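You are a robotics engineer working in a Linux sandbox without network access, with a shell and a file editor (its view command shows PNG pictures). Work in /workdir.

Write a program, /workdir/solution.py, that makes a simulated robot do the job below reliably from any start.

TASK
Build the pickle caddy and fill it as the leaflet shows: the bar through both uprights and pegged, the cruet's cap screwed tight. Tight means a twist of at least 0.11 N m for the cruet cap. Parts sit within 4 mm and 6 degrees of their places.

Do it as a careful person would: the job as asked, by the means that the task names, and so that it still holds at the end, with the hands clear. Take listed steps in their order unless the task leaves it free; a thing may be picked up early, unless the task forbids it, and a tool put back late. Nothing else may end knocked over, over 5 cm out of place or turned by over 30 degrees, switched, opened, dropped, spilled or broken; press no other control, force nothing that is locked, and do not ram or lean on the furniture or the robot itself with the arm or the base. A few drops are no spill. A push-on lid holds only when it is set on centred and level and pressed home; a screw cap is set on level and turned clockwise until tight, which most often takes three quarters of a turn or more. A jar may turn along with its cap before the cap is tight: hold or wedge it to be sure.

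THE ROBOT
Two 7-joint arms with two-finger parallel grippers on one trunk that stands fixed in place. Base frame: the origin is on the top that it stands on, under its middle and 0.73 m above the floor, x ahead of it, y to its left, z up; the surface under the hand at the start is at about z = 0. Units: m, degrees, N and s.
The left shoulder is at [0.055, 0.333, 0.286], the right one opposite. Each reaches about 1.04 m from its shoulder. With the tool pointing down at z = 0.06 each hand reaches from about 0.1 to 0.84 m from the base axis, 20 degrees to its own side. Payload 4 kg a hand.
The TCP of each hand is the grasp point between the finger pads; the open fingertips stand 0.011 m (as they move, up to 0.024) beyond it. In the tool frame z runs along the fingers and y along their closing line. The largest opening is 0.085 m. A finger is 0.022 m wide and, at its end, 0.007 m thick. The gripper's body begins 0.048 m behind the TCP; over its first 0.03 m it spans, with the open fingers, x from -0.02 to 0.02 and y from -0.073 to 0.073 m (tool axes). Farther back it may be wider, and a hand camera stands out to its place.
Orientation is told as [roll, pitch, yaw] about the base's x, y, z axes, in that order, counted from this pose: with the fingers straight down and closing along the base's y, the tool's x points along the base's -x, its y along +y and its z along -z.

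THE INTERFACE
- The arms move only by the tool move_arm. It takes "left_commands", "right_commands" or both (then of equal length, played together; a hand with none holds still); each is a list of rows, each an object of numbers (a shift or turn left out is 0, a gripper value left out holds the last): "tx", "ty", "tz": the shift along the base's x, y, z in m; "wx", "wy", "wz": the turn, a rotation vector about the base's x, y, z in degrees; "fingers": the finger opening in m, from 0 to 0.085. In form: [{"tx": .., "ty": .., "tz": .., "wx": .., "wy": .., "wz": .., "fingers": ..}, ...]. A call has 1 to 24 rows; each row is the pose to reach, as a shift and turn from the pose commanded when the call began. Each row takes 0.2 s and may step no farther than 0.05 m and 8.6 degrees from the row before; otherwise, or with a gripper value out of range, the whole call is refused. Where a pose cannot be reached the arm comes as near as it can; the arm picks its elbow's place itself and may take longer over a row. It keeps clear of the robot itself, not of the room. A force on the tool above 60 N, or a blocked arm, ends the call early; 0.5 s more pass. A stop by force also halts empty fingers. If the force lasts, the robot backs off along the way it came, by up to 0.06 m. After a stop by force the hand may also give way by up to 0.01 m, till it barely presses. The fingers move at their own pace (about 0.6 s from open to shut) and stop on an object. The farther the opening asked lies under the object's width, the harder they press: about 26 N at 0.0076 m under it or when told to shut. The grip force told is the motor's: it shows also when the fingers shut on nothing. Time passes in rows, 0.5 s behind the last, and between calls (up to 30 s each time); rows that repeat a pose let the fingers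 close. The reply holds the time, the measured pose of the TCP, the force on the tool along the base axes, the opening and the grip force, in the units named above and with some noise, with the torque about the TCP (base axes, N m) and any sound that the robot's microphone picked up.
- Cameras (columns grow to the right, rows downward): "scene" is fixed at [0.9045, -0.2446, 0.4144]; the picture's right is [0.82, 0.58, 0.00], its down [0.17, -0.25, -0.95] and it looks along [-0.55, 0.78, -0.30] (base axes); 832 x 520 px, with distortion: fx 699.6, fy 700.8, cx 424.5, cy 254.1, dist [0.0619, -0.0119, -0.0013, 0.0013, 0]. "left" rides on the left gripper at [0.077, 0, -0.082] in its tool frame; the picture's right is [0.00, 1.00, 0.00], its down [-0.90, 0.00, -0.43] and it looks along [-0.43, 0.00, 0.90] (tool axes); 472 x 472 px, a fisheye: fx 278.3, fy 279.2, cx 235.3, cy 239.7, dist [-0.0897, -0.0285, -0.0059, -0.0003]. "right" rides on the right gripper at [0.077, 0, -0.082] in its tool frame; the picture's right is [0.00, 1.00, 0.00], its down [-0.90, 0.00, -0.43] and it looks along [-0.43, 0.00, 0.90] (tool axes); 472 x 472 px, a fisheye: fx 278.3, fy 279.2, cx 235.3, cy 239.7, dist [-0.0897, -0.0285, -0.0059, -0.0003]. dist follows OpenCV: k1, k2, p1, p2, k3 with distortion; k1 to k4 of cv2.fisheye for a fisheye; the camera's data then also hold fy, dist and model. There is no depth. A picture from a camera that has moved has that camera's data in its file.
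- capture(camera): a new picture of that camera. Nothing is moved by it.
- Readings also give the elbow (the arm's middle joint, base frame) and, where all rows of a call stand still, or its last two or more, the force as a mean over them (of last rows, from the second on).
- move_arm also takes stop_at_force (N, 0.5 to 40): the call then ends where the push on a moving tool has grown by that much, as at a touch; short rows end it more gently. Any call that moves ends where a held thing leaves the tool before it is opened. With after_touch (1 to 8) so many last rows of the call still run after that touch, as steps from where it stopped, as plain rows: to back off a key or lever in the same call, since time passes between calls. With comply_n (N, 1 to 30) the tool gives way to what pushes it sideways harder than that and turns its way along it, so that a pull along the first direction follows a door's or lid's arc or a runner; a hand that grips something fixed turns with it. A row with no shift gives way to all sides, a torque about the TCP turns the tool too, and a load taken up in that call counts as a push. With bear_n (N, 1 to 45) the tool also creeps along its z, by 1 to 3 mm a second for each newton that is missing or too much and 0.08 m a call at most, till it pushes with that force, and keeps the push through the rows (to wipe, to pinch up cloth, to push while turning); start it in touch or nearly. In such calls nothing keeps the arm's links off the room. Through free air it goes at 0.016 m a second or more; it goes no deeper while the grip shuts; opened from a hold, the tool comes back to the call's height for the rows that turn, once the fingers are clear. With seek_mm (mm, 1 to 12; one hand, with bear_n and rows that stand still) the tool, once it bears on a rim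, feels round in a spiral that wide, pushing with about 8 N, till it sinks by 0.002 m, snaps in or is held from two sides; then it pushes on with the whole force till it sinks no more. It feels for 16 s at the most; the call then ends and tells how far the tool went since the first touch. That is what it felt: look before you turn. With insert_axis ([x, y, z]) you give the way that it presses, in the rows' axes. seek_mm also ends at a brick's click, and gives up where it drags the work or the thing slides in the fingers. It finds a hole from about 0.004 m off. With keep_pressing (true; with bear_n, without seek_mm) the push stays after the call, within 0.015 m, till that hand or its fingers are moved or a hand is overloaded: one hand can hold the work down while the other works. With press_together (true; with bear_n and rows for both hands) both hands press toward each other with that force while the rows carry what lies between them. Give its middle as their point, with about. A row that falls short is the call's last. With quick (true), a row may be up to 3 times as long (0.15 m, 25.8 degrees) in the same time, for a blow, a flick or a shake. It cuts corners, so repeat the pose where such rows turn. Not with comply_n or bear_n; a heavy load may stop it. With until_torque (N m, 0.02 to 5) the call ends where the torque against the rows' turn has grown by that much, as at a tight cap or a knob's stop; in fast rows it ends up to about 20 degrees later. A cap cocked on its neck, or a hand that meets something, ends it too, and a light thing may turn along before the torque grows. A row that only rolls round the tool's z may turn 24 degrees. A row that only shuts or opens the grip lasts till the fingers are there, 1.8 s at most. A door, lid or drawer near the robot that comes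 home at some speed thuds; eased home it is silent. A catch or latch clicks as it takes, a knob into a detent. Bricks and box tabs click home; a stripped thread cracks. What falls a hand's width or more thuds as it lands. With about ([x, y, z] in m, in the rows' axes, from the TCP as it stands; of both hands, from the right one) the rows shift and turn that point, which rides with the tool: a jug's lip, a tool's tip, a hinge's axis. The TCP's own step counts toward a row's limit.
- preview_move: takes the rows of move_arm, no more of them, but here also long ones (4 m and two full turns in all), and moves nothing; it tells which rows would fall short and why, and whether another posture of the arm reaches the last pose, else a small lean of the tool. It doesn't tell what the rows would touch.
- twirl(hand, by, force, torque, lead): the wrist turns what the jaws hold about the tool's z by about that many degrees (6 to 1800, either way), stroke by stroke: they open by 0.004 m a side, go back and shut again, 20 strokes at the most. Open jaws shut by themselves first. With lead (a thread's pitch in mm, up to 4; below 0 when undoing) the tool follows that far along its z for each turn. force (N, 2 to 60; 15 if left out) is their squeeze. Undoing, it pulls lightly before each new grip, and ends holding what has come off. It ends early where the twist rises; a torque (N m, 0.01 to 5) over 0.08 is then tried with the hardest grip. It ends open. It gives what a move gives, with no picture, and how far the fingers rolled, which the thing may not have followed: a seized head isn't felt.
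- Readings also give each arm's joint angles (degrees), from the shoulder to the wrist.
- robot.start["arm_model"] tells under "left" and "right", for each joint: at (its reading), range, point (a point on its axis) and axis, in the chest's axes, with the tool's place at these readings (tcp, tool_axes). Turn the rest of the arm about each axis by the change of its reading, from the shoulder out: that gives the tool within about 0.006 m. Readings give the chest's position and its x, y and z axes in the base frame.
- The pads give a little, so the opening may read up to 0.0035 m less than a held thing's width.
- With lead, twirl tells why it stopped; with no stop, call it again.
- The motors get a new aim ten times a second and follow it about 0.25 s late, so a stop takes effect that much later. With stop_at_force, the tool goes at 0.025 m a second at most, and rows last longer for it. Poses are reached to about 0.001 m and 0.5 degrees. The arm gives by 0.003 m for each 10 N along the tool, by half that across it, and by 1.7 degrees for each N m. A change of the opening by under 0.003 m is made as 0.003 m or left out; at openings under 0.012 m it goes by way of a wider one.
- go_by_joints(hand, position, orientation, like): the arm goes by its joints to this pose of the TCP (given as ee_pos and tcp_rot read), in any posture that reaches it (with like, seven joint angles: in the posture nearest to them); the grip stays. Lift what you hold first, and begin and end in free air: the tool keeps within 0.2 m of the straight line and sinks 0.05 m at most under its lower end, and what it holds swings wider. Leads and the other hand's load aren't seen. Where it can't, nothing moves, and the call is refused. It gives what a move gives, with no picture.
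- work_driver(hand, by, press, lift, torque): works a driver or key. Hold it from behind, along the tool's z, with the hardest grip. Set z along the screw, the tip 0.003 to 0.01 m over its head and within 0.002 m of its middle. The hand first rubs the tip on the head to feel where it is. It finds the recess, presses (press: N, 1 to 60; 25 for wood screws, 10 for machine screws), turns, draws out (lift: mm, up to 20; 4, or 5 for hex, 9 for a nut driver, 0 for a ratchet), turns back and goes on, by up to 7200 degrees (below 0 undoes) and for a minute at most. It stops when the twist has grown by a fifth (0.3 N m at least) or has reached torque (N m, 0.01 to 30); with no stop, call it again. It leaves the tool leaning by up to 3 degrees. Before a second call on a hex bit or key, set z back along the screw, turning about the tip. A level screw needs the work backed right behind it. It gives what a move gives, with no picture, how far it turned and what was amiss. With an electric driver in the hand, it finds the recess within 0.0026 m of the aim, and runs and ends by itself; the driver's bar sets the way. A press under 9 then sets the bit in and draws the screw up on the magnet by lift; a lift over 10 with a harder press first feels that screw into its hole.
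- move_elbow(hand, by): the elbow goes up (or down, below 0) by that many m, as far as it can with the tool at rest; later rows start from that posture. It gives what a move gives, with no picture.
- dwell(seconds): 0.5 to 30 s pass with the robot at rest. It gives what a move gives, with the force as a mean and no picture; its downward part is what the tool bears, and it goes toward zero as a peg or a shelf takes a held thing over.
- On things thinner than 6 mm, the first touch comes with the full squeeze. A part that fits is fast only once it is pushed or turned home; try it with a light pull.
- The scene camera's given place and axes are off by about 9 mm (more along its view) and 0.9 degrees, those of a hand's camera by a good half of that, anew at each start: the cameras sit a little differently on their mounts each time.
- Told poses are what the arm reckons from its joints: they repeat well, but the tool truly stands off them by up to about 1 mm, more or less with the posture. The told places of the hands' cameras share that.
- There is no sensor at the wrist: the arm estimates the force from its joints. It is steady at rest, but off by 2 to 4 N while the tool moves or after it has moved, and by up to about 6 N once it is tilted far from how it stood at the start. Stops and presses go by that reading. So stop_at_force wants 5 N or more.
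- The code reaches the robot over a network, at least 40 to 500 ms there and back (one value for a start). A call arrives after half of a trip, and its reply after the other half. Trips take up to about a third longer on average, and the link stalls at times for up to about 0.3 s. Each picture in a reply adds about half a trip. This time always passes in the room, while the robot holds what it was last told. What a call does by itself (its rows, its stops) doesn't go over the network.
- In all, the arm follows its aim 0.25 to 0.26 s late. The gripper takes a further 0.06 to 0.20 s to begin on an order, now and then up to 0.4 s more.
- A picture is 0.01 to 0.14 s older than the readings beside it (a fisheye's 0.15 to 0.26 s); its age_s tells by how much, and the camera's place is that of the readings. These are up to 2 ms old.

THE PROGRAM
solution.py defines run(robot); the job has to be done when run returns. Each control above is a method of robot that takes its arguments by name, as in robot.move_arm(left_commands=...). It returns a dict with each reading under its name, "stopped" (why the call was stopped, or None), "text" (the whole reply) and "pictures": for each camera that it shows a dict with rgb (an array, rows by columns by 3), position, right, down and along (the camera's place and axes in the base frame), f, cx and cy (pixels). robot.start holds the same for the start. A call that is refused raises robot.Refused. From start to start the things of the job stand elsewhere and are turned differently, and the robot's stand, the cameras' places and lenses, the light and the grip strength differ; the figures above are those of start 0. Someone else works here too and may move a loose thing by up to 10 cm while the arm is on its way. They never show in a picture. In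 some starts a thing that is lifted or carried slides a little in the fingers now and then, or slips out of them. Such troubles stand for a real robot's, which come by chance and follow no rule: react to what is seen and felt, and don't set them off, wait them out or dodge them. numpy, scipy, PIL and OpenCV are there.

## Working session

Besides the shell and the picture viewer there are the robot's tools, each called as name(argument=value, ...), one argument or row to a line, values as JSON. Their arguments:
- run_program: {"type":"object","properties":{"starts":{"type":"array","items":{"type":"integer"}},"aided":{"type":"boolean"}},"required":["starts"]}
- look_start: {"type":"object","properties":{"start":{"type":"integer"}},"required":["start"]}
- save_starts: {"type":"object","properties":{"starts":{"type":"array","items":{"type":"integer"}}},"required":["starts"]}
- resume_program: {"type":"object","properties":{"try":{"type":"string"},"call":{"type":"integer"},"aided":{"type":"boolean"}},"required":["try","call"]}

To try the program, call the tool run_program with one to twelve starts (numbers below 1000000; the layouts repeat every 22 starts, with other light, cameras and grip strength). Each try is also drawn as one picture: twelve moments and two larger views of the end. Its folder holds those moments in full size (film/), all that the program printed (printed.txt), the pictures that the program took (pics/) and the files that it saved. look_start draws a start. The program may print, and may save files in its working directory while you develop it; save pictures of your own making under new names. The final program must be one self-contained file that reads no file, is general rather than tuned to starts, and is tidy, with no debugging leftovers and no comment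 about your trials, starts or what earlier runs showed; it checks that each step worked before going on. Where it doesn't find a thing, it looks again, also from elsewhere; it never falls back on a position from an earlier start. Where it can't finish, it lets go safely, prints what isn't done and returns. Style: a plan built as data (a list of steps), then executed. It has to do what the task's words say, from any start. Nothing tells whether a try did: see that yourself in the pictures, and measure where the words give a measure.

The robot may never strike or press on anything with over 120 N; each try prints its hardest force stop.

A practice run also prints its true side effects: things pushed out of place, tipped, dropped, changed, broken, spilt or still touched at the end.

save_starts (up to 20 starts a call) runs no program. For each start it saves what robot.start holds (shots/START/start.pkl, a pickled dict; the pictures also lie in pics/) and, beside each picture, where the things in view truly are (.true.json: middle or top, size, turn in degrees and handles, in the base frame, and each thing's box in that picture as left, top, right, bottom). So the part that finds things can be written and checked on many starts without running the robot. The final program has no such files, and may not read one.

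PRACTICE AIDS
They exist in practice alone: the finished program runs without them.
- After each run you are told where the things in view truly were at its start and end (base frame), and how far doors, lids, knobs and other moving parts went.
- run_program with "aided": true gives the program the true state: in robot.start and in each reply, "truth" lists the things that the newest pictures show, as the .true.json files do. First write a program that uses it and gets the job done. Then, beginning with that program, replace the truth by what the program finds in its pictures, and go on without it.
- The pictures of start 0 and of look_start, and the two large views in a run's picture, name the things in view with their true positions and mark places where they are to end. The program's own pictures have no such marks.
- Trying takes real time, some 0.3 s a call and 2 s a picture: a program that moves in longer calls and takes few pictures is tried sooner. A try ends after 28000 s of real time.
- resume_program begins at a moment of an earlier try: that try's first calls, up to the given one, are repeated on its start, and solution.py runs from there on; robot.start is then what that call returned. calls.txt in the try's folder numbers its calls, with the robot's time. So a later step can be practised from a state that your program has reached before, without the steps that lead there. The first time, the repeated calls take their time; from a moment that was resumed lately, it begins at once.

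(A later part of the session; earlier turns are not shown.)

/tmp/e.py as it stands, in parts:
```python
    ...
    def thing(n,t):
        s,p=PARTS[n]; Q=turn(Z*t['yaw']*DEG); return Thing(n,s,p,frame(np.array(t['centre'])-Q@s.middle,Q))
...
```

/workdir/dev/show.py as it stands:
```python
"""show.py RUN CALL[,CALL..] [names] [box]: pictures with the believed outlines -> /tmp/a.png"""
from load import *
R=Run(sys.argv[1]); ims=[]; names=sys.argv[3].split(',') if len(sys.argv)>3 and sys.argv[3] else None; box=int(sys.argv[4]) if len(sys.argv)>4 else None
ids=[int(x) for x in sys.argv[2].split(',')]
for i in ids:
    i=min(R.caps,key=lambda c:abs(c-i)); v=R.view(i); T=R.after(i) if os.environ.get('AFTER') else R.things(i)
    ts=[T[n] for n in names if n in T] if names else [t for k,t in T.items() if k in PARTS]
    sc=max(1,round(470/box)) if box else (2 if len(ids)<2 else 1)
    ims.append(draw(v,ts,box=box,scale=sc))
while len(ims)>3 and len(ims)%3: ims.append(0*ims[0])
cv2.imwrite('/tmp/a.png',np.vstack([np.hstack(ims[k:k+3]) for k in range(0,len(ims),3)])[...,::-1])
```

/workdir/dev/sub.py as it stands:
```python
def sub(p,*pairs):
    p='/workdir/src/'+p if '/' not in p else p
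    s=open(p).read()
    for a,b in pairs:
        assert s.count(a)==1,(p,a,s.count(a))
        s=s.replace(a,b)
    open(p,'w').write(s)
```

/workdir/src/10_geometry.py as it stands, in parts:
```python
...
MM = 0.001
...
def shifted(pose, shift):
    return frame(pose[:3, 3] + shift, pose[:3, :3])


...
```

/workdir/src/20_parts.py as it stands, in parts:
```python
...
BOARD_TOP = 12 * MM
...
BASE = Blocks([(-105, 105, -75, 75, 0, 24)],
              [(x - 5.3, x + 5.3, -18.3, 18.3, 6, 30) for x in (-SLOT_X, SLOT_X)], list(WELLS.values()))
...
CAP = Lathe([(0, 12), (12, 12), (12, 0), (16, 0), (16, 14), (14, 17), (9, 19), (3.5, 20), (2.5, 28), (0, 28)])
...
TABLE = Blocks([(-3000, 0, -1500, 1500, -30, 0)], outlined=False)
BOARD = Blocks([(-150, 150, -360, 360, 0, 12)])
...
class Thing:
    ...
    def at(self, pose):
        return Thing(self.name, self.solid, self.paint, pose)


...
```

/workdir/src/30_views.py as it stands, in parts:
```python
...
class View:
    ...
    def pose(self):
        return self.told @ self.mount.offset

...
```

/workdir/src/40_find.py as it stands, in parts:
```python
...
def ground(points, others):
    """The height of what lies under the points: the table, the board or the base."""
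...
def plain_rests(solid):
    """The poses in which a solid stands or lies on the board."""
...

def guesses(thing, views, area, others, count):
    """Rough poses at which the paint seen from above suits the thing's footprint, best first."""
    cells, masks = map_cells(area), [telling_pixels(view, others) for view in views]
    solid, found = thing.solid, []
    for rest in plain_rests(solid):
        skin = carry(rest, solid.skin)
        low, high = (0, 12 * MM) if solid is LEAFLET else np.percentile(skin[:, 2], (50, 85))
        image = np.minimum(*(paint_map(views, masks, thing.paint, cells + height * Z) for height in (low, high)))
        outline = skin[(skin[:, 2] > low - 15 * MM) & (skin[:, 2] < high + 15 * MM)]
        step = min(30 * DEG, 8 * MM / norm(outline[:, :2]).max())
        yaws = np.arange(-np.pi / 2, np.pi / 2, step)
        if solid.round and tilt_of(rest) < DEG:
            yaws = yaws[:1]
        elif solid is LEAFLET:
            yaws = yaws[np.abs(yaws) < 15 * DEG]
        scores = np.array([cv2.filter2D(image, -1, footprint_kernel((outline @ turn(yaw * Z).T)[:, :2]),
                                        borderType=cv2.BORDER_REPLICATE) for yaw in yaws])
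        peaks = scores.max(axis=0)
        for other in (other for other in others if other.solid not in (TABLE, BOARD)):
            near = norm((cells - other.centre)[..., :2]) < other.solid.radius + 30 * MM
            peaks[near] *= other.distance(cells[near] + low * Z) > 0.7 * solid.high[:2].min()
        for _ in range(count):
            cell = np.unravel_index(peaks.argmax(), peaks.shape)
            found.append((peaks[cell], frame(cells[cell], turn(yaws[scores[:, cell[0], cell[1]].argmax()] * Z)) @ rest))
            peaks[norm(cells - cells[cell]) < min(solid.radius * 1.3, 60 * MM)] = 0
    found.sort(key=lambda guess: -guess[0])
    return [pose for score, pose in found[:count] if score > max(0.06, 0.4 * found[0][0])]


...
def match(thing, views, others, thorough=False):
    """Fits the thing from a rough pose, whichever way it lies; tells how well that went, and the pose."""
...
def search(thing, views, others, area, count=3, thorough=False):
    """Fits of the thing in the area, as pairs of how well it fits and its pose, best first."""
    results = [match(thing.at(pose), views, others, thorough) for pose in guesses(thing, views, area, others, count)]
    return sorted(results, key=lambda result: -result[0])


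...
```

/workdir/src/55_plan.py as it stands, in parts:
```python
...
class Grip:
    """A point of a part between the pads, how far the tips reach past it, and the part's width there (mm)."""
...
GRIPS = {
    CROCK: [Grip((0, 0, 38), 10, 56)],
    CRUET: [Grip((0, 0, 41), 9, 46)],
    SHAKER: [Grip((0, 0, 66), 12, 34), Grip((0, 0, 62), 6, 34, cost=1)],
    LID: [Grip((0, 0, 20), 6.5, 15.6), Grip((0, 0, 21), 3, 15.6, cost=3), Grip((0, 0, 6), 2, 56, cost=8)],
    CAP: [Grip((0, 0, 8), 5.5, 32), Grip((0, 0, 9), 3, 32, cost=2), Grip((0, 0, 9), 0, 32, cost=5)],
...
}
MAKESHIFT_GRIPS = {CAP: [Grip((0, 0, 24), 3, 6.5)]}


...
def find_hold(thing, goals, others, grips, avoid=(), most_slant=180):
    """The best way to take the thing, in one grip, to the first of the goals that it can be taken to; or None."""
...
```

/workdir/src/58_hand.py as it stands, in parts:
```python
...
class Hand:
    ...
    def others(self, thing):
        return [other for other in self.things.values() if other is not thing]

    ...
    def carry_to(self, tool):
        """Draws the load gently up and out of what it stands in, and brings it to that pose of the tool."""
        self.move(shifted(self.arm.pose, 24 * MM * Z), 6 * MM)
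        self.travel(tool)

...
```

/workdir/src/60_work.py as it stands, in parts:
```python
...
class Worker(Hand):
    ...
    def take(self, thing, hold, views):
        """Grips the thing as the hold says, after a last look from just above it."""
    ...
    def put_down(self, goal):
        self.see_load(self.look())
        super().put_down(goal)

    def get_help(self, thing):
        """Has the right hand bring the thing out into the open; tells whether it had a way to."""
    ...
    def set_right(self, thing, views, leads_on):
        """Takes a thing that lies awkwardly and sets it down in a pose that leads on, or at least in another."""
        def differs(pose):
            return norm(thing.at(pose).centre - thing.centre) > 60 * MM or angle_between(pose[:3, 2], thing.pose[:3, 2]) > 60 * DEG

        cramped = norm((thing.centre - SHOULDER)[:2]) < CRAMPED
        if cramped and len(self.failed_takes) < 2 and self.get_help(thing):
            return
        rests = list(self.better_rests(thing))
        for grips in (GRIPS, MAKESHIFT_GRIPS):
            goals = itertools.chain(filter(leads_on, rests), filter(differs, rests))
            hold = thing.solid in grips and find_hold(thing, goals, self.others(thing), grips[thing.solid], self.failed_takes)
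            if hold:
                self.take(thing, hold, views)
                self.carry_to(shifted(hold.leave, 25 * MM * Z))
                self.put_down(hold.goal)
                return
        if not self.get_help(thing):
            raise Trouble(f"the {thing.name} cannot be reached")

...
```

```bash
cd /workdir/dev && export OMP_NUM_THREADS=1 OPENBLAS_NUM_THREADS=1; python3 - <<'E'
from sub import sub
sub('55_plan.py',("MAKESHIFT_GRIPS = {CAP: [Grip((0, 0, 24), 3, 6.5)]}\n",""))
sub('60_work.py',("""        for grips in (GRIPS, MAKESHIFT_GRIPS):
            goals = itertools.chain(filter(leads_on, rests), filter(differs, rests))
            hold = thing.solid in grips and find_hold(thing, goals, self.others(thing), grips[thing.solid], self.failed_takes)
            if hold:
                self.take(thing, hold, views)
                self.carry_to(shifted(hold.leave, 25 * MM * Z))
                self.put_down(hold.goal)
                return
        if not self.get_help(thing):
""","""        goals = itertools.chain(filter(leads_on, rests), filter(differs, rests))
        hold = find_hold(thing, goals, self.others(thing), GRIPS[thing.solid], self.failed_takes)
        if hold:
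            self.take(thing, hold, views)
            self.carry_to(shifted(hold.leave, 25 * MM * Z))
            self.put_down(hold.goal)
        elif not self.get_help(thing):
"""))
E
sed -i '/spout/d' t11.py; cat drop.py; grep -n "DROP\|TROUBLE\|====\|LOCATE" ../runs/027_start34/log.txt | cut -c1-170 | head -60
```

```text
# ---- dev only: let parts fall on the way, to practise the recovery
_RNG=[]; _DROPPED=set(); _DROP_P=0.33
_carry_to=Hand.carry_to
def _carry_drop(self,tool):
    R=_ROBOT[0]
    if not _RNG: _RNG.append(np.random.default_rng(int(np.asarray(R.start['pictures']['left']['rgb']).sum())))
    rng=_RNG[0]; name=self.load.name
    if self.arm.side!='left' or name in _DROPPED or rng.random()>_DROP_P: return _carry_to(self,tool)
    _DROPPED.add(name); play=self.arm.play; n=[0]
    def dropping(poses,opening=None,**o):
        n[0]+=1
        if n[0]<2: return play(poses,opening,**o)
        self.arm.play=play; k=int(rng.integers(1,len(poses)+1)); k0=max(0,k-6)
        if k0: play(poses[:k0])
        rows=line(self.arm.pose,poses[k0])+poses[k0+1:k+1]; rows+=rows[-1:]
        cmd=self.arm._commands(rows,None)
        for r in cmd['left_commands'][-3:]: r['fingers']=min(0.085,(self.grip.width+6)*MM)
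        self.arm.note(R.move_arm(**cmd)); R.say('DROP',name,'row',k,'of',len(poses),_r(self.arm.pose[:3,3]))
        self.arm.set_opening(max(0,self.grip.width-8)*MM); return False
    self.arm.play=dropping
    try: return _carry_to(self,tool)
    finally: self.arm.play=play
Hand.carry_to=_carry_drop
PLAN[7]=replace(PLAN[7],action=put_in,place=(0,0,68.5),push=TOUCH)
_FAILED=set(); _co=carry_out
def carry_out(w,step):
    needs={step.on}|({'upright 1','upright 2'} if step.part=='bar' else set())
    if needs&_FAILED or not _co(w,step,4):
        _FAILED.add(step.part); print('GAVE UP',step.part)
        if not needs&_FAILED: w.withdraw()
    return True
def review(w): return []
52:==== STEP upright 1 call 35 t64
60:LOCATE 0.81 upright 1 (429.0 850.6 85.1) T0.2 err(1.0 -0.4 0.1) trueT0 yawerr-0.0 sc(81 81) cpu0
88:==== DONE upright 1 t133
89:==== STEP upright 2 call 61 t133
97:LOCATE 0.88 upright 2 (430.2 450.6 85.3) T0.1 err(0.2 -0.4 0.3) trueT0 yawerr0.2 sc(88 88) cpu0
124:==== DONE upright 2 t179
125:==== STEP white crock call 86 t179
133:LOCATE 0.83 white crock (349.0 509.5 38.0) T0.0 err(1.0 -0.5 -0.0) trueT0 sc(84 83 30 22) cpu0
145:DROP white crock row 12 of 20 (420.8 691.1 207.7)
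147:!!!! TROUBLE the white crock slipped out of the fingers
157:LOCATE 0.45 white crock (536.3 531.6 30.6) T79.2 err(130.3 -143.4 -23.4) trueT37 sc(42 38 23 32 35 30) cpu7
164:LOCATE 0.40 white crock (548.6 476.9 27.6) T94.4 err(142.6 -198.1 -26.4) trueT37 sc(0 0 0 0 0 0) cpu5
196:LOCATE 0.32 white crock (106.0 444.7 28.0) T90.6 err(-300.0 -230.3 -26.0) trueT37 sc(17 10 13 16 12 10) cpu7
203:LOCATE 0.27 white crock (153.5 456.0 30.3) T92.1 err(-252.5 -219.0 -23.7) trueT37 sc(21 16 15 21 16 20) cpu7
204:!!!! TROUBLE the white crock is not to be seen
214:LOCATE 0.45 white crock (163.8 464.8 24.6) T90.6 err(-242.2 -210.2 -29.4) trueT37 sc(14 20 26 25 18 18) cpu7
217:!!!! TROUBLE the white crock cannot be reached
227:LOCATE 0.35 white crock (154.2 470.2 27.9) T85.4 err(-251.8 -204.8 -26.1) trueT37 sc(23 27 45 24 22 17) cpu9
234:LOCATE 0.33 white crock (156.2 470.9 25.7) T92.7 err(-249.8 -204.1 -28.3) trueT37 sc(19 18 23 24 24 25) cpu8
267:LOCATE 0.73 white crock (113.7 435.9 27.9) T76.3 err(-292.3 -239.1 -26.1) trueT37 sc(15 28 21 41 31 34) cpu3
274:LOCATE 0.31 white crock (68.6 454.5 27.8) T93.6 err(-337.4 -220.5 -26.2) trueT37 sc(5 4 0 0 5 4) cpu5
275:!!!! TROUBLE the white crock is not to be seen
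276:==== FAILED white crock t479
280:==== STEP blue crock call 212 t488
288:LOCATE 0.70 blue crock (302.4 820.3 38.0) T0.0 err(0.4 -0.7 0.0) trueT0 sc(75 70 21 18) cpu1
317:!!!! TROUBLE the hand did not get to its goal
335:LOCATE 0.73 blue crock (301.3 820.0 38.0) T0.0 err(1.3 0.0 0.0) trueT0 sc(78 73 21 21) cpu1
369:!!!! TROUBLE the hand did not get to its goal
387:LOCATE 0.68 blue crock (301.5 820.9 38.0) T0.0 err(0.5 -0.1 0.0) trueT0 sc(74 68 26 20) cpu1
399:DROP blue crock row 9 of 25 (385.3 700.2 243.4)
401:!!!! TROUBLE the blue crock slipped out of the fingers
411:LOCATE 0.61 blue crock (384.8 719.6 38.0) T0.0 err(0.8 -0.4 -0.0) trueT0 sc(27 30 45 26 31 27) cpu6
418:LOCATE 0.66 blue crock (384.7 719.3 38.0) T0.0 err(0.7 -0.7 0.0) trueT0 sc(70 66 24 25) cpu1
429:!!!! TROUBLE the hand did not get to its goal
430:==== FAILED blue crock t747
442:==== STEP cruet call 331 t768
450:LOCATE 0.60 cruet (483.3 212.7 23.0) T90.0 err(0.3 -0.3 0.0) trueT90 sc(65 27 64 64 24 31) cpu8
476:LOCATE 0.68 cruet (327.4 469.6 49.0) T0.0 err(0.4 -0.4 0.0) trueT0 sc(74 68 13 15) cpu1
504:==== DONE cruet t870
505:==== STEP cap call 378 t870
513:LOCATE 0.62 cap (154.2 344.1 12.3) T132.6 err(1.2 0.1 0.3) trueT133 sc(70 47 41 26 40 62) cpu1
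538:LOCATE 0.64 cap (406.0 333.2 28.0) T88.7 err(0.0 -0.8 -0.0) trueT90 sc(66 26 64 28 28 39) cpu1
550:DROP cap row 2 of 19 (387.9 340.6 107.9)
552:!!!! TROUBLE the cap slipped out of the fingers
562:LOCATE 0.71 cap (403.1 357.6 25.3) T131.7 err(1.1 -0.4 1.3) trueT133 sc(10 8 59 43 71 50) cpu1
569:LOCATE 0.73 cap (402.6 357.7 24.0) T134.7 err(0.6 -0.3 -0.0) trueT133 sc(73 38 31 30 40 73) cpu1
594:LOCATE 0.75 cap (317.1 457.3 24.2) T134.9 err(1.1 -0.7 0.2) trueT133 sc(65 47 36 49 38 37) cpu3
619:LOCATE 0.71 cap (318.0 457.6 24.1) T134.8 err(1.0 -0.4 0.1) trueT133 sc(57 33 40 43 43 45) cpu2
644:LOCATE 0.68 cap (329.7 466.6 27.5) T89.7 err(0.7 -0.4 -0.5) trueT90 sc(66 18 68 27 31 27) cpu1
669:LOCATE 0.79 cap (319.2 479.7 26.0) T0.0 err(0.2 -0.3 -0.0) trueT0 sc(30 79 30 34 42 44) cpu0
670:!!!! TROUBLE the cap could not be set right
680:LOCATE 0.82 cap (319.2 479.8 26.0) T0.0 err(0.2 -0.2 -0.0) trueT0 sc(82 82 27 32 43 49) cpu1
706:==== DONE cap t1329
707:==== STEP shaker call 533 t1329
715:LOCATE 0.68 shaker (216.0 999.0 52.0) T0.0 err(1.0 0.0 0.0) trueT0 sc(70 23 15 17 14 64) cpu1
743:==== DONE shaker t1382
744:==== STEP bar call 559 t1382
752:LOCATE 0.77 bar (249.7 650.5 20.0) T0.0 err(0.7 0.5 -0.0) trueT0 yawerr0.1 sc(81 77 77) cpu0
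883:==== DONE bar t1569
884:==== STEP peg 1 call 660 t1569
```

```bash
cd /workdir/dev && export OMP_NUM_THREADS=1 OPENBLAS_NUM_THREADS=1; sed -n '140,204p' ../runs/027_start34/log.txt | grep -v dwel | cut -c1-130; python3 show.py 027_start34 $(sed -n '147,180p' ../runs/027_start34/log.txt | grep capt | sed 's/[^0-9]//g' | head -6 | paste -sd,) "base"
```

```text
  #98 move 1  t203 (349.1 509.5 60.0) (-0.2 0.0 -134.6) F(1.9 -0.5 1.1) T(0.08 0.03 0.11) op55.9 (-13 30 25 126 -26 28 13) 
TAKE white crock (348.9 509.3 38.0) T0.0 err(0.9 -0.7 -0.0) trueT0 sc(78 82) cpu0
  #99 move 4  t204 (349.0 508.9 83.8) (-0.1 0.1 -134.6) F(-1.1 -0.2 -3.8) T(0.11 -0.30 -0.09) op55.9 (-11 27 28 125 -23 33 10) 
  #100 move 6  t207 (381.9 569.2 207.6) (0.1 0.1 -126.1) F(-0.9 1.2 -3.7) T(-0.04 -0.13 0.00) op55.9 (-8 21 38 105 -15 60 -1) 
  #101 move 8  t210 (420.8 691.1 207.7) (-0.3 0.2 -109.9) F(-0.1 0.1 -0.4) T(-0.10 0.00 -0.03) op62.4 (-22 35 40 83 -23 70 -6) ['h
DROP white crock row 12 of 20 (420.8 691.1 207.7)
  #102 move 1  t211 (420.7 690.9 207.9) (-0.3 0.2 -109.9) F(-0.2 0.0 -0.5) T(-0.07 -0.03 -0.02) op48.4 (-22 35 40 83 -23 70 -6) 
!!!! TROUBLE the white crock slipped out of the fingers
RECOVER 
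  #103 move 3  t213 (420.3 690.3 238.1) (-0.2 0.3 -109.9) F(-0.9 -0.7 -2.2) T(0.13 -0.32 -0.05) op48.4 (-21 34 42 80 -22 74 -7) 
FIND_STRAYS set()
  #104 move 3  t215 (420.9 691.5 303.0) (0.1 0.0 -109.9) F(2.2 -0.6 -3.3) T(-0.08 0.11 0.00) op48.4 (-22 32 42 71 -21 85 -9) 
  #106 capt
  #107 move 14  t221 (420.8 690.8 303.0) (-0.2 -0.2 149.9) F(-0.5 -0.5 -2.0) T(0.03 -0.13 -0.05) op48.4 (-34 28 19 71 -9 82 82) 
  #109 capt
LOCATE 0.45 white crock (536.3 531.6 30.6) T79.2 err(130.3 -143.4 -23.4) trueT37 sc(42 38 23 32 35 30) cpu7
  #110 move 7  t232 (536.3 531.5 148.2) (0.2 -0.1 129.8) F(-1.8 2.4 -0.8) T(-0.44 -0.30 0.11) op48.4 (-17 37 10 85 -7 59 79) 
  #112 capt
  #113 move 14  t238 (535.9 531.5 147.8) (0.1 0.0 -129.8) F(1.6 -1.6 -1.6) T(0.21 0.23 0.03) op48.4 (-1 40 37 87 -26 62 -6) 
  #115 capt
LOCATE 0.40 white crock (548.6 476.9 27.6) T94.4 err(142.6 -198.1 -26.4) trueT37 sc(0 0 0 0 0 0) cpu5
  #116 move 18  t251 (299.7 849.9 280.3) (-0.1 0.1 -9.8) F(2.4 -0.4 -2.3) T(0.11 0.23 0.06) op85.3 (-40 47 64 58 -42 95 -80) 
  #117 move 1  t252 (300.0 850.0 280.4) (-0.1 0.1 -9.9) F(1.8 -0.3 -2.2) T(0.14 0.14 0.06) op85.3 (-40 47 64 58 -42 95 -80) 
  #119 capt
  #120 move 7  t256 (330.4 619.6 279.6) (0.1 0.0 -20.1) F(0.1 0.5 -1.1) T(-0.04 0.00 -0.01) op85.3 (6 27 78 98 -27 78 -83) 
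  #122 capt
  #123 move 11  t262 (330.4 400.3 280.1) (0.2 0.0 -90.0) F(-0.8 0.6 -0.9) T(-0.12 -0.18 0.05) op85.3 (58 -9 65 115 8 69 -86) 
  #125 capt
  #126 move 5  t266 (339.9 219.9 279.5) (-0.2 0.1 -109.9) F(0.2 0.5 -1.4) T(-0.15 0.00 0.07) op85.3 (71 0 51 112 -0 68 -90) 
  #128 capt
  #129 move 11  t271 (370.0 400.1 280.2) (0.4 0.0 179.9) F(-1.0 -1.3 0.4) T(0.20 -0.22 0.01) op85.3 (48 5 67 110 -5 69 21) 
  #131 capt
  #132 move 8  t276 (359.5 640.3 279.5) (0.0 -0.2 179.7) F(-0.9 -1.4 -1.1) T(0.20 -0.19 0.05) op85.3 (-5 26 61 91 -23 77 70) 
  #134 capt
  #135 move 6  t280 (340.4 859.9 279.3) (0.1 0.0 179.9) F(-0.4 0.1 -1.4) T(-0.16 -0.21 0.03) op85.3 (-43 48 53 50 -36 95 81) 
  #137 capt
  #138 move 12  t286 (279.8 949.9 259.5) (-2.7 -14.6 100.3) F(0.9 -1.2 0.1) T(0.18 -0.13 -0.10) op85.3 (-51 43 38 59 -24 70 163) 
  #140 capt
  #141 move 11  t294 (162.6 550.4 143.4) (-0.3 0.0 170.2) F(0.6 2.0 -0.9) T(-0.25 0.13 0.04) op85.3 (-6 12 70 137 -19 40 100) 
  #143 capt
  #144 move 6  t298 (176.7 584.0 138.4) (11.0 -14.3 -151.1) F(-0.2 -0.1 -0.4) T(-0.11 -0.01 -0.01) op85.3 (-20 38 68 117 -30 69 75
  #146 capt
LOCATE 0.32 white crock (106.0 444.7 28.0) T90.6 err(-300.0 -230.3 -26.0) trueT37 sc(17 10 13 16 12 10) cpu7
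  #147 move 11  t311 (170.0 418.6 122.0) (19.0 -31.3 124.5) F(1.5 -0.4 1.9) T(0.10 0.12 -0.12) op85.3 (38 35 58 137 -6 51 78) 
  #149 capt
  #150 move 14  t317 (191.6 408.8 155.6) (29.8 21.2 35.6) F(0.7 -3.3 0.3) T(0.49 0.04 -0.47) op85.3 (18 21 26 131 10 62 152) 
  #152 capt
LOCATE 0.27 white crock (153.5 456.0 30.3) T92.1 err(-252.5 -219.0 -23.7) trueT37 sc(21 16 15 21 16 20) cpu7
!!!! TROUBLE the white crock is not to be seen
```

View /tmp/a.png

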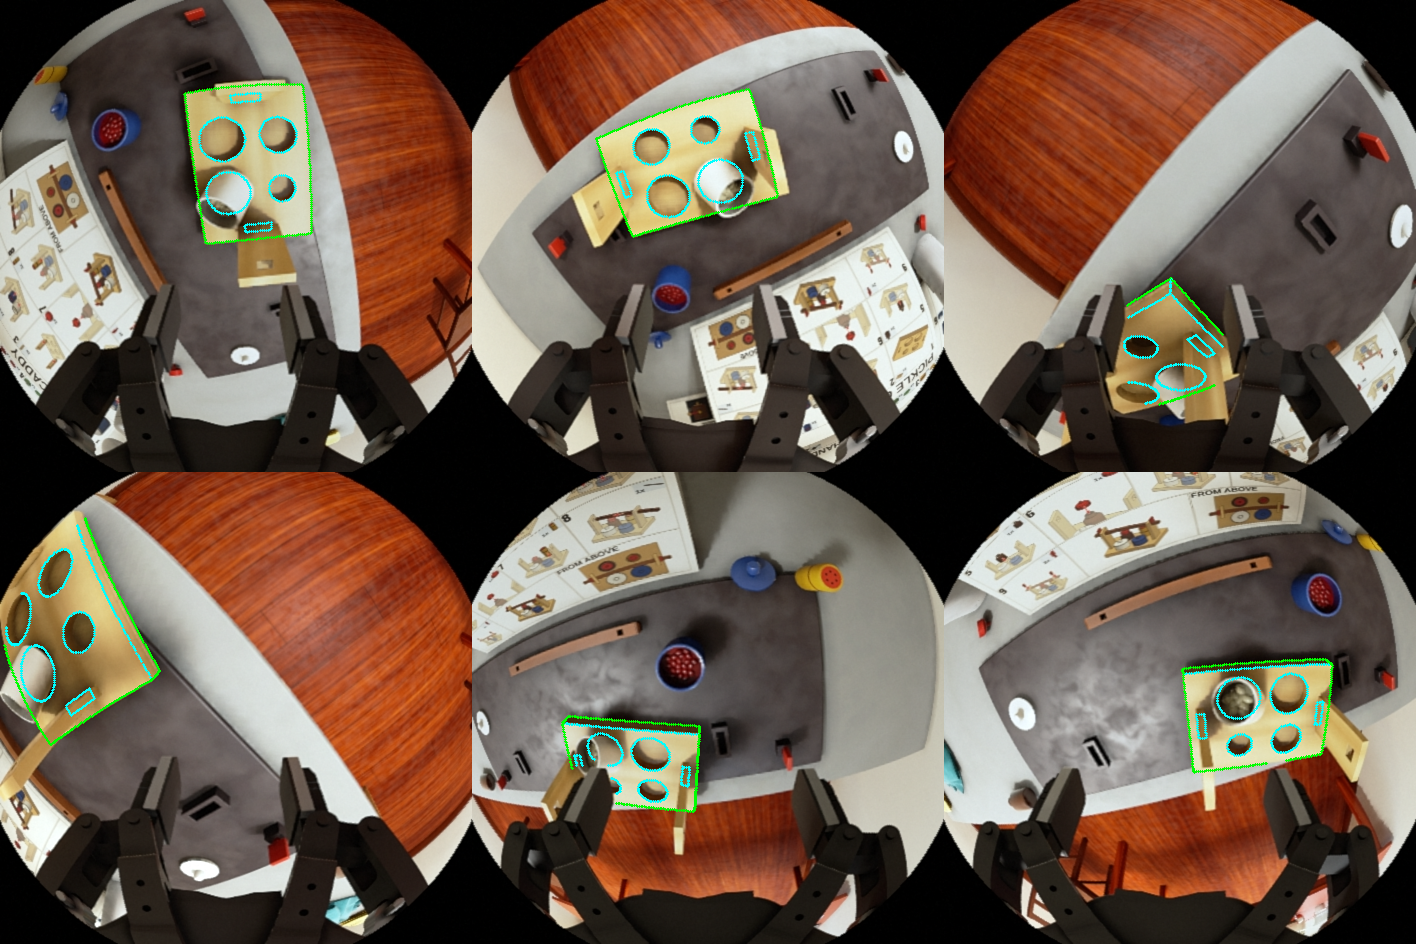

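```bash
cd /workdir && cat src/30_views.py dev/t13.py
```

```text
# ---------------------------------------------------------------- pictures

def ramp(value, zero, one):
    return np.clip((value - zero) / (one - zero), 0, 1)


def band(value, a, b, c, d):
    return ramp(value, a, b) * ramp(value, d, c)


PAINTS = {
    "red": lambda hue, sat, light: band(hue, -22, -12, 9, 14) * ramp(sat, 0.35, 0.55) * ramp(light, 0.12, 0.25),
    "brown": lambda hue, sat, light: band(hue, 2, 9, 28, 36) * ramp(sat, 0.2, 0.36) * band(light, 0.04, 0.1, 0.75, 0.95),
    "teak": lambda hue, sat, light: band(hue, 8, 14, 30, 35) * ramp(sat, 0.28, 0.42) * ramp(light, 0.15, 0.3),
    "wood": lambda hue, sat, light: band(hue, 24, 31, 62, 72) * band(sat, 0.1, 0.2, 0.74, 0.86) * ramp(light, 0.2, 0.35),
    "yellow": lambda hue, sat, light: band(hue, 28, 36, 60, 70) * ramp(sat, 0.58, 0.72) * ramp(light, 0.15, 0.3),
    "blue": lambda hue, sat, light: band(hue, -165, -152, -122, -108) * ramp(sat, 0.25, 0.42) * ramp(light, 0.05, 0.12),
    "cream": lambda hue, sat, light: band(hue, 10, 28, 65, 90) * band(sat, 0.03, 0.07, 0.26, 0.34) * ramp(light, 0.3, 0.5),
    "white": lambda hue, sat, light: ramp(sat, 0.18, 0.11) * ramp(light, 0.85, 1.2),
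    "grey": lambda hue, sat, light: ramp(sat, 0.4, 0.25),
    "dark": lambda hue, sat, light: ramp(light, 0.45, 0.25),
    "black": lambda hue, sat, light: ramp(sat, 0.45, 0.3) * ramp(light, 0.75, 0.55),
}


class Mount:
    """How the hand camera truly sits, against where it is told to sit."""

    def __init__(self):
        self.offset = np.eye(4)


class View:
    """One picture of the hand camera."""

    def __init__(self, picture, tool, opening, mount):
        axes = Rotation.from_matrix(np.array([picture["right"], picture["down"], picture["along"]]).T)
        self.told, self.mount, self.tool = frame(picture["position"], axes.as_matrix()), mount, tool
        self.focal = np.array([picture["f"], picture["fy"]])
        self.middle = np.array([picture["cx"], picture["cy"]])
        self.lens = np.r_[1, picture["dist"]]
        boxes = hand_boxes(opening)
        self.hand = [Thing("hand", Blocks(part, outlined=False), pose=tool)
                     for part in (boxes[0:4:2], boxes[1:4:2], boxes[4:14:2], boxes[5:14:2], boxes[14:15])]
        self.rgb = np.asarray(picture["rgb"], np.uint8)
        smooth = cv2.GaussianBlur(self.rgb.astype(np.float32), (0, 0), 0.7)
        smooth = smooth / self._table_colour(smooth)
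        hue, sat, light = cv2.split(cv2.cvtColor(smooth, cv2.COLOR_RGB2HSV))
        self.tones = (hue + 180) % 360 - 180, sat, light
        red, green, blue = cv2.split(smooth)
        self.shades = cv2.merge([(red + green + blue) / 3, 0.8 * (red - green), 0.6 * (green - blue)])
        self._paints = {}
        self.past_hand = np.ones(self.rgb.shape[:2], np.float32)
        for box in boxes[:15]:
            corners = np.array(list(itertools.product(*np.reshape(box, (3, 2))))) * MM
            cv2.fillConvexPoly(self.past_hand, self.hull(carry(tool, corners)), 0)
        self.past_hand = cv2.erode(self.past_hand, np.ones((15, 15)))

    @staticmethod
    def _table_colour(image):
        pixels = image[:image.shape[0] * 2 // 3:3, ::3].reshape(-1, 3)
        top = pixels.max(axis=1)
        grey = pixels[(top - pixels.min(axis=1) < 0.2 * top) & (top > 110) & (top < 250)]
        if len(grey) < 100:
            return np.full(3, 200, np.float32)
        cast = np.median(grey / grey.mean(axis=1, keepdims=True), axis=0)
        return (cast * max(160, np.percentile(grey.mean(axis=1), 65))).astype(np.float32)

    @property
    def pose(self):
        return self.told @ self.mount.offset

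    @property
    def eye(self):
        return self.pose[:3, 3]

    def paint(self, names):
        """For each pixel, how well its colour suits one of those paints."""
        if names not in self._paints:
            suits = np.max([PAINTS[name](*self.tones) for name in names.split()], axis=0)
            self._paints[names] = suits.astype(np.float32)
        return self._paints[names]

    def _bend(self, angle):
        return angle * np.polynomial.polynomial.polyval(angle * angle, self.lens)

    def lens_pixels(self, seen):
        off_axis = np.maximum(np.hypot(seen[..., 0], seen[..., 1]), 1e-9)
        angle = np.arctan2(off_axis, seen[..., 2])
        bent = self._bend(np.minimum(angle, 1.15)) + np.maximum(angle - 1.15, 0)
        return seen[..., :2] * (bent / off_axis)[..., None] * self.focal + self.middle

    def pixels(self, points):
        return self.lens_pixels(local(self.pose, points))

    def hull(self, points):
        return cv2.convexHull(np.rint(self.pixels(points)).astype(np.int32))

    def rays(self, pixels):
        flat = (np.asarray(pixels, float) - self.middle) / self.focal
        angles = np.linspace(0, 1.15, 200)
        angle = np.interp(norm(flat), self._bend(angles), angles)[..., None]
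        return np.concatenate([unit(flat) * np.sin(angle), np.cos(angle)], axis=-1) @ self.pose[:3, :3].T

    def table_x(self):
        """For each pixel, the x at which its ray meets the table's level."""
        rays = self.rays(np.indices(self.rgb.shape[1::-1]).T)
        return self.eye[0] - rays[..., 0] * self.eye[2] / np.minimum(rays[..., 2], -0.05)

    def shows(self, pixels):
        size = np.array(self.rgb.shape[1::-1])
        return np.all((pixels > 4) & (pixels < size - 5), axis=-1) & (norm((pixels - self.middle) / self.focal) < 0.88)

    def hidden(self, points, things, margin=0.0):
        """Which points lie behind one of the things, or within the margin of doing so."""
        result = np.zeros(len(points), bool)
        for thing in things:
            starts, eye = local(thing.pose, points), local(thing.pose, self.eye)
            result |= thing.solid.cuts(starts, unit(eye - starts), MM + 2 * margin, norm(eye - starts), 0.15 * MM - margin)
        return result


def sample(image, pixels):
    """The image's values at an array of pixel positions."""
    flat = np.asarray(pixels, np.float32).reshape(-1, pixels.shape[-2], 2)
    values = cv2.remap(image, flat, None, cv2.INTER_LINEAR, borderMode=cv2.BORDER_REPLICATE)
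    return values.reshape(pixels.shape[:-1] + image.shape[2:])


from load import *
import re
lim=float(sys.argv[2]) if len(sys.argv)>2 else 0.63
for run in sorted(glob.glob('/workdir/runs/'+sys.argv[1])):
    run=run.split('/')[-1]; R=None; caps=[]
    for l in open(f'/workdir/runs/{run}/log.txt'):
        m=re.match(r'\s+#(\d+) capt',l)
        if m: caps.append(int(m.group(1)))
        m=re.match(r'LOCATE ([-\d.]+) (.*?) \(.*? T([\d.]+)( err\(.*?\) trueT\d+)?',l)
        if m and float(m.group(1))<lim:
            R=R or Run(run); calls=caps[-2:]; V=[R.view(c) for c in calls]; T=R.things(calls[-1]); name=m.group(2); t=T[name]
            w=Worker.__new__(Worker); w.things=T; w.failed_takes=[]; w.seats={}; w.load=None; t0=time.time()
            s=w.locate(t,V); tr=R.truth(calls[-1],t)
            print(run,calls,name,'was',m.group(1),'T'+m.group(3),m.group(4),'| now %.2f'%s,'T%.1f'%(tilt_of(t.pose)/DEG),tr and np.round((t.centre-tr['centre'])*1e3,1),'%.0fs'%(time.time()-t0),flush=True)
```

```bash
cd /workdir/dev && export OMP_NUM_THREADS=1 OPENBLAS_NUM_THREADS=1; python3 - <<'E'
from sub import sub
sub('40_find.py',
("def guesses(thing, views, area, others, count):","def guesses(thing, views, area, others, count, floors=(TABLE, BOARD)):"),
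("    solid, found = thing.solid, []\n    for rest in plain_rests(solid):","    cells[..., 2] = np.maximum(ground(cells, [other for other in others if other.solid in floors]) - BOARD_TOP, 0)\n    solid, found = thing.solid, []\n    for rest in plain_rests(solid):"),
("if other.solid not in (TABLE, BOARD)):\n            near","if other.solid not in floors):\n            near"),
("""    results = [match(thing.at(pose), views, others, thorough) for pose in guesses(thing, views, area, others, count)]
    return sorted(results, key=lambda result: -result[0])
""","""    poses = guesses(thing, views, area, others, count)
    if thorough:
        poses += [pose for pose in guesses(thing, views, area, others, count, (TABLE, BOARD, BASE))
                  if ground(pose[None, :3, 3], others)[0] > 2 * BOARD_TOP]
    return sorted((match(thing.at(pose), views, others, thorough) for pose in poses), key=lambda result: -result[0])
"""))
E
(timeout 570 python3 t13.py '027_start3[124]' 0.5 > /tmp/o1 2>&1 &  timeout 570 python3 t13.py '027_start[23][3589]' 0.5 > /tmp/o2 2>&1; wait); cat /tmp/o1 /tmp/o2 | cut -c1-170
```

```text
027_start31 [84, 87] upright 2 was 0.14 T0.4  err(3.0 -51.2 112.3) trueT80 | now 0.14 T0.4 [  3.  -51.2 112.3] 4s
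027_start31 [90, 93] upright 2 was 0.13 T0.4  err(3.0 -51.2 112.3) trueT80 | now 0.13 T0.4 [  3.  -51.2 112.3] 3s
027_start31 [122, 125] upright 2 was 0.17 T0.4  err(3.0 -51.2 112.3) trueT80 | now 0.21 T0.2 [ 7.2 69.2 54. ] 7s
027_start31 [128, 131] upright 2 was 0.14 T0.4  err(3.0 -51.2 112.3) trueT80 | now 0.21 T0.0 [49.3 91.8 54. ] 8s
027_start31 [134, 137] upright 2 was 0.15 T0.4  err(3.0 -51.2 112.3) trueT80 | now 0.20 T0.4 [  3.  -51.2 112.3] 6s
027_start31 [165, 168] upright 2 was 0.16 T0.3  err(-19.4 86.7 54.0) trueT80 | now 0.26 T90.0 [ 27.  141.3 -14. ] 4s
027_start31 [171, 174] upright 2 was 0.17 T0.3  err(-19.4 86.7 54.0) trueT80 | now 0.28 T90.0 [ 27.5 141.2 -14. ] 9s
027_start31 [178, 181] upright 2 was 0.15 T0.3  err(-19.4 86.7 54.0) trueT80 | now 0.26 T90.1 [ 26.2 142.2  10. ] 9s
027_start31 [184, 187] upright 2 was 0.17 T0.3  err(-19.4 86.7 54.0) trueT80 | now 0.17 T0.3 [-19.4  86.7  54. ] 5s
027_start31 [190, 193] upright 2 was 0.17 T0.3  err(-19.4 86.7 54.0) trueT80 | now 0.27 T90.0 [ 27.1 142.  -14. ] 7s
027_start31 [237, 240] white crock was 0.41 T83.1  err(170.3 81.2 -2.5) trueT0 | now 0.41 T83.1 [170.3  81.2  -2.5] 10s
027_start31 [243, 246] white crock was 0.44 T99.6  err(169.6 72.4 -7.8) trueT0 | now 0.44 T99.6 [169.6  72.4  -7.8] 7s
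027_start31 [254, 257] white crock was 0.34 T96.7  err(172.6 88.1 0.7) trueT0 | now 0.34 T96.7 [172.6  88.1   0.7] 8s
027_start32 [1062, 1065] peg 2 was 0.21 T0.0  err(-1.3 -11.0 -2.0) trueT90 | now 0.70 T90.1 [ 0.   0.3 -0.5] 1s
027_start32 [1094, 1098] peg 2 was 0.15 T0.0  err(6.8 -12.4 -2.0) trueT90 | now 0.54 T90.0 [ 0.2  0.2 -0.5] 6s
027_start32 [1101, 1105] peg 2 was 0.18 T0.0  err(6.8 -12.4 -2.0) trueT90 | now 0.53 T90.0 [-0.2  0.2 -0.4] 4s
027_start32 [1109, 1113] peg 2 was 0.16 T0.0  err(6.8 -12.4 -2.0) trueT90 | now 0.56 T90.0 [ 0.3 -0.  -0.5] 2s
027_start32 [1116, 1120] peg 2 was 0.14 T0.0  err(6.8 -12.4 -2.0) trueT90 | now 0.57 T90.0 [ 0.3 -0.1 -0.5] 4s
027_start32 [1123, 1127] peg 2 was 0.17 T0.0  err(6.8 -12.4 -2.0) trueT90 | now 0.55 T90.0 [-0.1  0.3 -0.5] 6s
027_start32 [1155, 1159] peg 2 was 0.16 T0.0  err(7.0 -12.4 -2.0) trueT90 | now 0.55 T90.1 [-0.3  0.5 -0.5] 6s
027_start32 [1162, 1166] peg 2 was 0.16 T0.0  err(7.0 -12.4 -2.0) trueT90 | now 0.53 T90.0 [-0.   0.4 -0.5] 4s
027_start32 [1170, 1174] peg 2 was 0.17 T0.0  err(7.0 -12.4 -2.0) trueT90 | now 0.53 T90.0 [ 0.3  0.  -0.4] 3s
027_start32 [1177, 1181] peg 2 was 0.17 T0.0  err(7.0 -12.4 -2.0) trueT90 | now 0.55 T90.0 [ 0.2  0.1 -0.5] 2s
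027_start32 [1184, 1188] peg 2 was 0.16 T0.0  err(7.0 -12.4 -2.0) trueT90 | now 0.54 T90.0 [ 0.1 -0.1 -0.4] 6s
027_start32 [1216, 1220] peg 2 was 0.15 T0.1  err(7.5 -12.8 -2.0) trueT90 | now 0.56 T90.0 [ 0.2  0.4 -0.5] 6s
027_start32 [1223, 1227] peg 2 was 0.17 T0.1  err(7.5 -12.8 -2.0) trueT90 | now 0.54 T90.0 [ 0.   0.3 -0.5] 5s
027_start34 [106, 109] white crock was 0.45 T79.2  err(130.3 -143.4 -23.4) trueT37 | now 0.45 T79.2 [ 130.3 -143.4  -23.4] 6s
027_start34 [112, 115] white crock was 0.40 T94.4  err(142.6 -198.1 -26.4) trueT37 | now 0.40 T94.4 [ 142.6 -198.1  -26.4] 7s
027_start34 [143, 146] white crock was 0.32 T90.6  err(-300.0 -230.3 -26.0) trueT37 | now 0.32 T90.6 [-300.  -230.3  -26. ] 6s
027_start34 [149, 152] white crock was 0.27 T92.1  err(-252.5 -219.0 -23.7) trueT37 | now 0.27 T92.1 [-252.5 -219.   -23.7] 8s
027_start34 [156, 159] white crock was 0.45 T90.6  err(-242.2 -210.2 -29.4) trueT37 | now 0.45 T90.6 [-242.2 -210.2  -29.4] 5s
027_start34 [163, 166] white crock was 0.35 T85.4  err(-251.8 -204.8 -26.1) trueT37 | now 0.35 T85.4 [-251.8 -204.8  -26.1] 9s
027_start34 [169, 172] white crock was 0.33 T92.7  err(-249.8 -204.1 -28.3) trueT37 | now 0.33 T92.7 [-249.8 -204.1  -28.3] 11s
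027_start34 [207, 210] white crock was 0.31 T93.6  err(-337.4 -220.5 -26.2) trueT37 | now 0.31 T93.6 [-337.4 -220.5  -26.2] 5s
027_start34 [769, 772] peg 2 was 0.16 T0.3  err(1.1 -0.3 44.1) trueT0 | now 0.21 T0.0 [ -56.   -14.4 -116. ] 2s
027_start34 [775, 778] peg 2 was 0.17 T0.3  err(1.1 -0.3 44.1) trueT0 | now 0.18 T0.3 [ 1.1 -0.3 44.1] 3s
027_start34 [807, 810] peg 2 was 0.15 T0.3  err(1.1 -0.3 44.1) trueT0 | now 0.15 T0.3 [ 1.1 -0.3 44.1] 4s
027_start34 [813, 816] peg 2 was 0.15 T0.3  err(1.1 -0.3 44.1) trueT0 | now 0.15 T0.3 [ 1.1 -0.3 44.1] 4s
027_start34 [845, 848] peg 2 was 0.17 T0.0  err(-290.6 86.8 -128.0) trueT0 | now 0.17 T0.0 [-290.6   86.8 -128. ] 5s
027_start34 [851, 854] peg 2 was 0.16 T0.0  err(-290.6 86.8 -128.0) trueT0 | now 0.16 T0.0 [-290.6   86.8 -128. ] 5s
027_start34 [858, 861] peg 2 was 0.18 T0.0  err(-290.6 86.8 -128.0) trueT0 | now 0.18 T0.0 [-290.6   86.8 -128. ] 3s
027_start34 [864, 867] peg 2 was 0.19 T0.0  err(-290.6 86.8 -128.0) trueT0 | now 0.19 T0.0 [-290.6   86.8 -128. ] 3s
027_start34 [896, 899] peg 2 was 0.19 T0.0  err(-290.3 89.0 -128.0) trueT0 | now 0.19 T0.0 [-290.3   89.  -128. ] 6s
027_start34 [902, 905] peg 2 was 0.21 T0.0  err(-289.8 87.7 -128.0) trueT0 | now 0.21 T0.0 [-289.8   87.7 -128. ] 4s
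027_start23 [54, 57] upright 1 was 0.17 T0.1  err(-17.0 28.1 112.1) trueT90 | now 0.29 T90.0 [-23.4  90.5 -24. ] 5s
027_start23 [60, 63] upright 1 was 0.20 T0.1  err(-17.0 28.1 112.1) trueT90 | now 0.33 T90.0 [-24.9  90.8 -24. ] 3s
027_start23 [91, 94] upright 1 was 0.18 T0.7  err(-286.9 191.6 32.0) trueT90 | now 0.18 T0.7 [-286.9  191.6   32. ] 9s
027_start23 [97, 100] upright 1 was 0.18 T0.7  err(-286.9 191.6 32.0) trueT90 | now 0.18 T0.7 [-286.9  191.6   32. ] 7s
027_start23 [110, 113] upright 1 was 0.17 T0.7  err(-286.9 191.6 32.0) trueT90 | now 0.17 T0.7 [-286.9  191.6   32. ] 7s
027_start23 [116, 119] upright 1 was 0.18 T0.7  err(-286.9 191.6 32.0) trueT90 | now 0.18 T0.7 [-286.9  191.6   32. ] 8s
027_start23 [147, 150] upright 1 was 0.21 T0.2  err(-281.2 146.7 32.0) trueT90 | now 0.21 T0.2 [-281.2  146.7   32. ] 6s
027_start23 [153, 156] upright 1 was 0.19 T0.2  err(-281.2 146.7 32.0) trueT90 | now 0.19 T0.2 [-281.2  146.7   32. ] 6s
027_start23 [166, 169] upright 1 was 0.18 T0.2  err(-281.2 146.7 32.0) trueT90 | now 0.18 T0.2 [-281.2  146.7   32. ] 5s
027_start23 [172, 175] upright 1 was 0.19 T0.2  err(-281.2 146.7 32.0) trueT90 | now 0.19 T0.2 [-281.2  146.7   32. ] 6s
027_start23 [203, 206] upright 1 was 0.29 T0.1  err(-281.5 121.9 32.0) trueT90 | now 0.29 T0.1 [-281.5  121.9   32. ] 6s
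027_start23 [209, 212] upright 1 was 0.29 T0.5  err(-286.5 121.9 32.0) trueT90 | now 0.29 T0.5 [-286.5  121.9   32. ] 6s
027_start23 [389, 392] white crock was 0.34 T82.5  err(23.1 77.5 -12.9) trueT0 | now 0.36 T83.2 [ 23.1  77.7 -13. ] 6s
027_start23 [395, 398] white crock was 0.32 T92.3  err(22.4 81.2 -11.8) trueT0 | now 0.32 T92.3 [ 22.4  81.2 -11.8] 9s
027_start23 [426, 429] white crock was 0.43 T94.9  err(-242.5 -149.2 -57.1) trueT0 | now 0.43 T94.9 [-242.5 -149.2  -57.1] 6s
027_start23 [702, 705] cruet was 0.29 T90.0  err(291.3 305.6 -0.0) trueT90 | now 0.29 T90.0 [291.3 305.6  -0. ] 4s
027_start23 [708, 711] cruet was 0.16 T90.0  err(291.3 305.6 -0.0) trueT90 | now 0.16 T90.0 [291.3 305.6  -0. ] 6s
027_start28 [494, 497] peg 1 was 0.17 T0.4  err(23.4 -1.1 31.9) trueT122 | now 0.17 T0.4 [23.4 -1.1 31.9] 3s
027_start28 [500, 503] peg 1 was 0.18 T0.4  err(23.4 -1.1 31.9) trueT122 | now 0.18 T0.4 [23.4 -1.1 31.9] 3s
027_start29 [392, 395] cap was 0.13 T41.6  err(179.3 -658.7 828.5) trueT133 | now 0.13 T41.6 [ 179.3 -658.7  828.5] 5s
027_start29 [398, 401] cap was 0.13 T41.6  err(179.3 -658.7 828.5) trueT133 | now 0.13 T41.6 [ 179.3 -658.7  828.5] 4s
027_start29 [430, 433] cap was 0.39 T86.5  err(124.1 -654.6 746.0) trueT133 | now 0.39 T86.5 [ 124.1 -654.6  746. ] 3s
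027_start29 [436, 439] cap was 0.38 T85.9  err(132.2 -675.4 746.0) trueT133 | now 0.38 T85.9 [ 132.2 -675.4  746. ] 8s
027_start29 [442, 445] cap was 0.34 T84.6  err(130.5 -655.2 745.1) trueT133 | now 0.34 T84.6 [ 130.5 -655.2  745.1] 9s
027_start29 [475, 478] cap was 0.36 T86.0  err(132.3 -672.6 745.9) trueT133 | now 0.36 T86.0 [ 132.3 -672.6  745.9] 6s
027_start29 [481, 484] cap was 0.39 T84.0  err(127.4 -652.8 746.8) trueT133 | now 0.39 T84.0 [ 127.4 -652.8  746.8] 4s
027_start29 [487, 490] cap was 0.42 T86.7  err(131.5 -674.5 746.0) trueT133 | now 0.42 T86.7 [ 131.5 -674.5  746. ] 7s
027_start33 [247, 250] blue lid was 0.16 T0.6  err(-0.7 -0.0 28.1) trueT0 | now 0.16 T0.6 [-0.7 -0.  28.1] 6s
027_start33 [253, 256] blue lid was 0.13 T0.6  err(-0.7 -0.0 28.1) trueT0 | now 0.13 T0.6 [-0.7 -0.  28.1] 4s
027_start33 [285, 288] blue lid was 0.16 T0.6  err(-0.7 -0.0 28.1) trueT0 | now 0.16 T0.6 [-0.7 -0.  28.1] 3s
027_start35 [54, 57] upright 1 was 0.17 T0.3  err(1.8 21.9 109.1) trueT90 | now 0.18 T0.3 [  1.8  21.9 109.1] 4s
027_start35 [60, 63] upright 1 was 0.18 T0.3  err(1.8 21.9 109.1) trueT90 | now 0.18 T0.3 [  1.8  21.9 109.1] 9s
```

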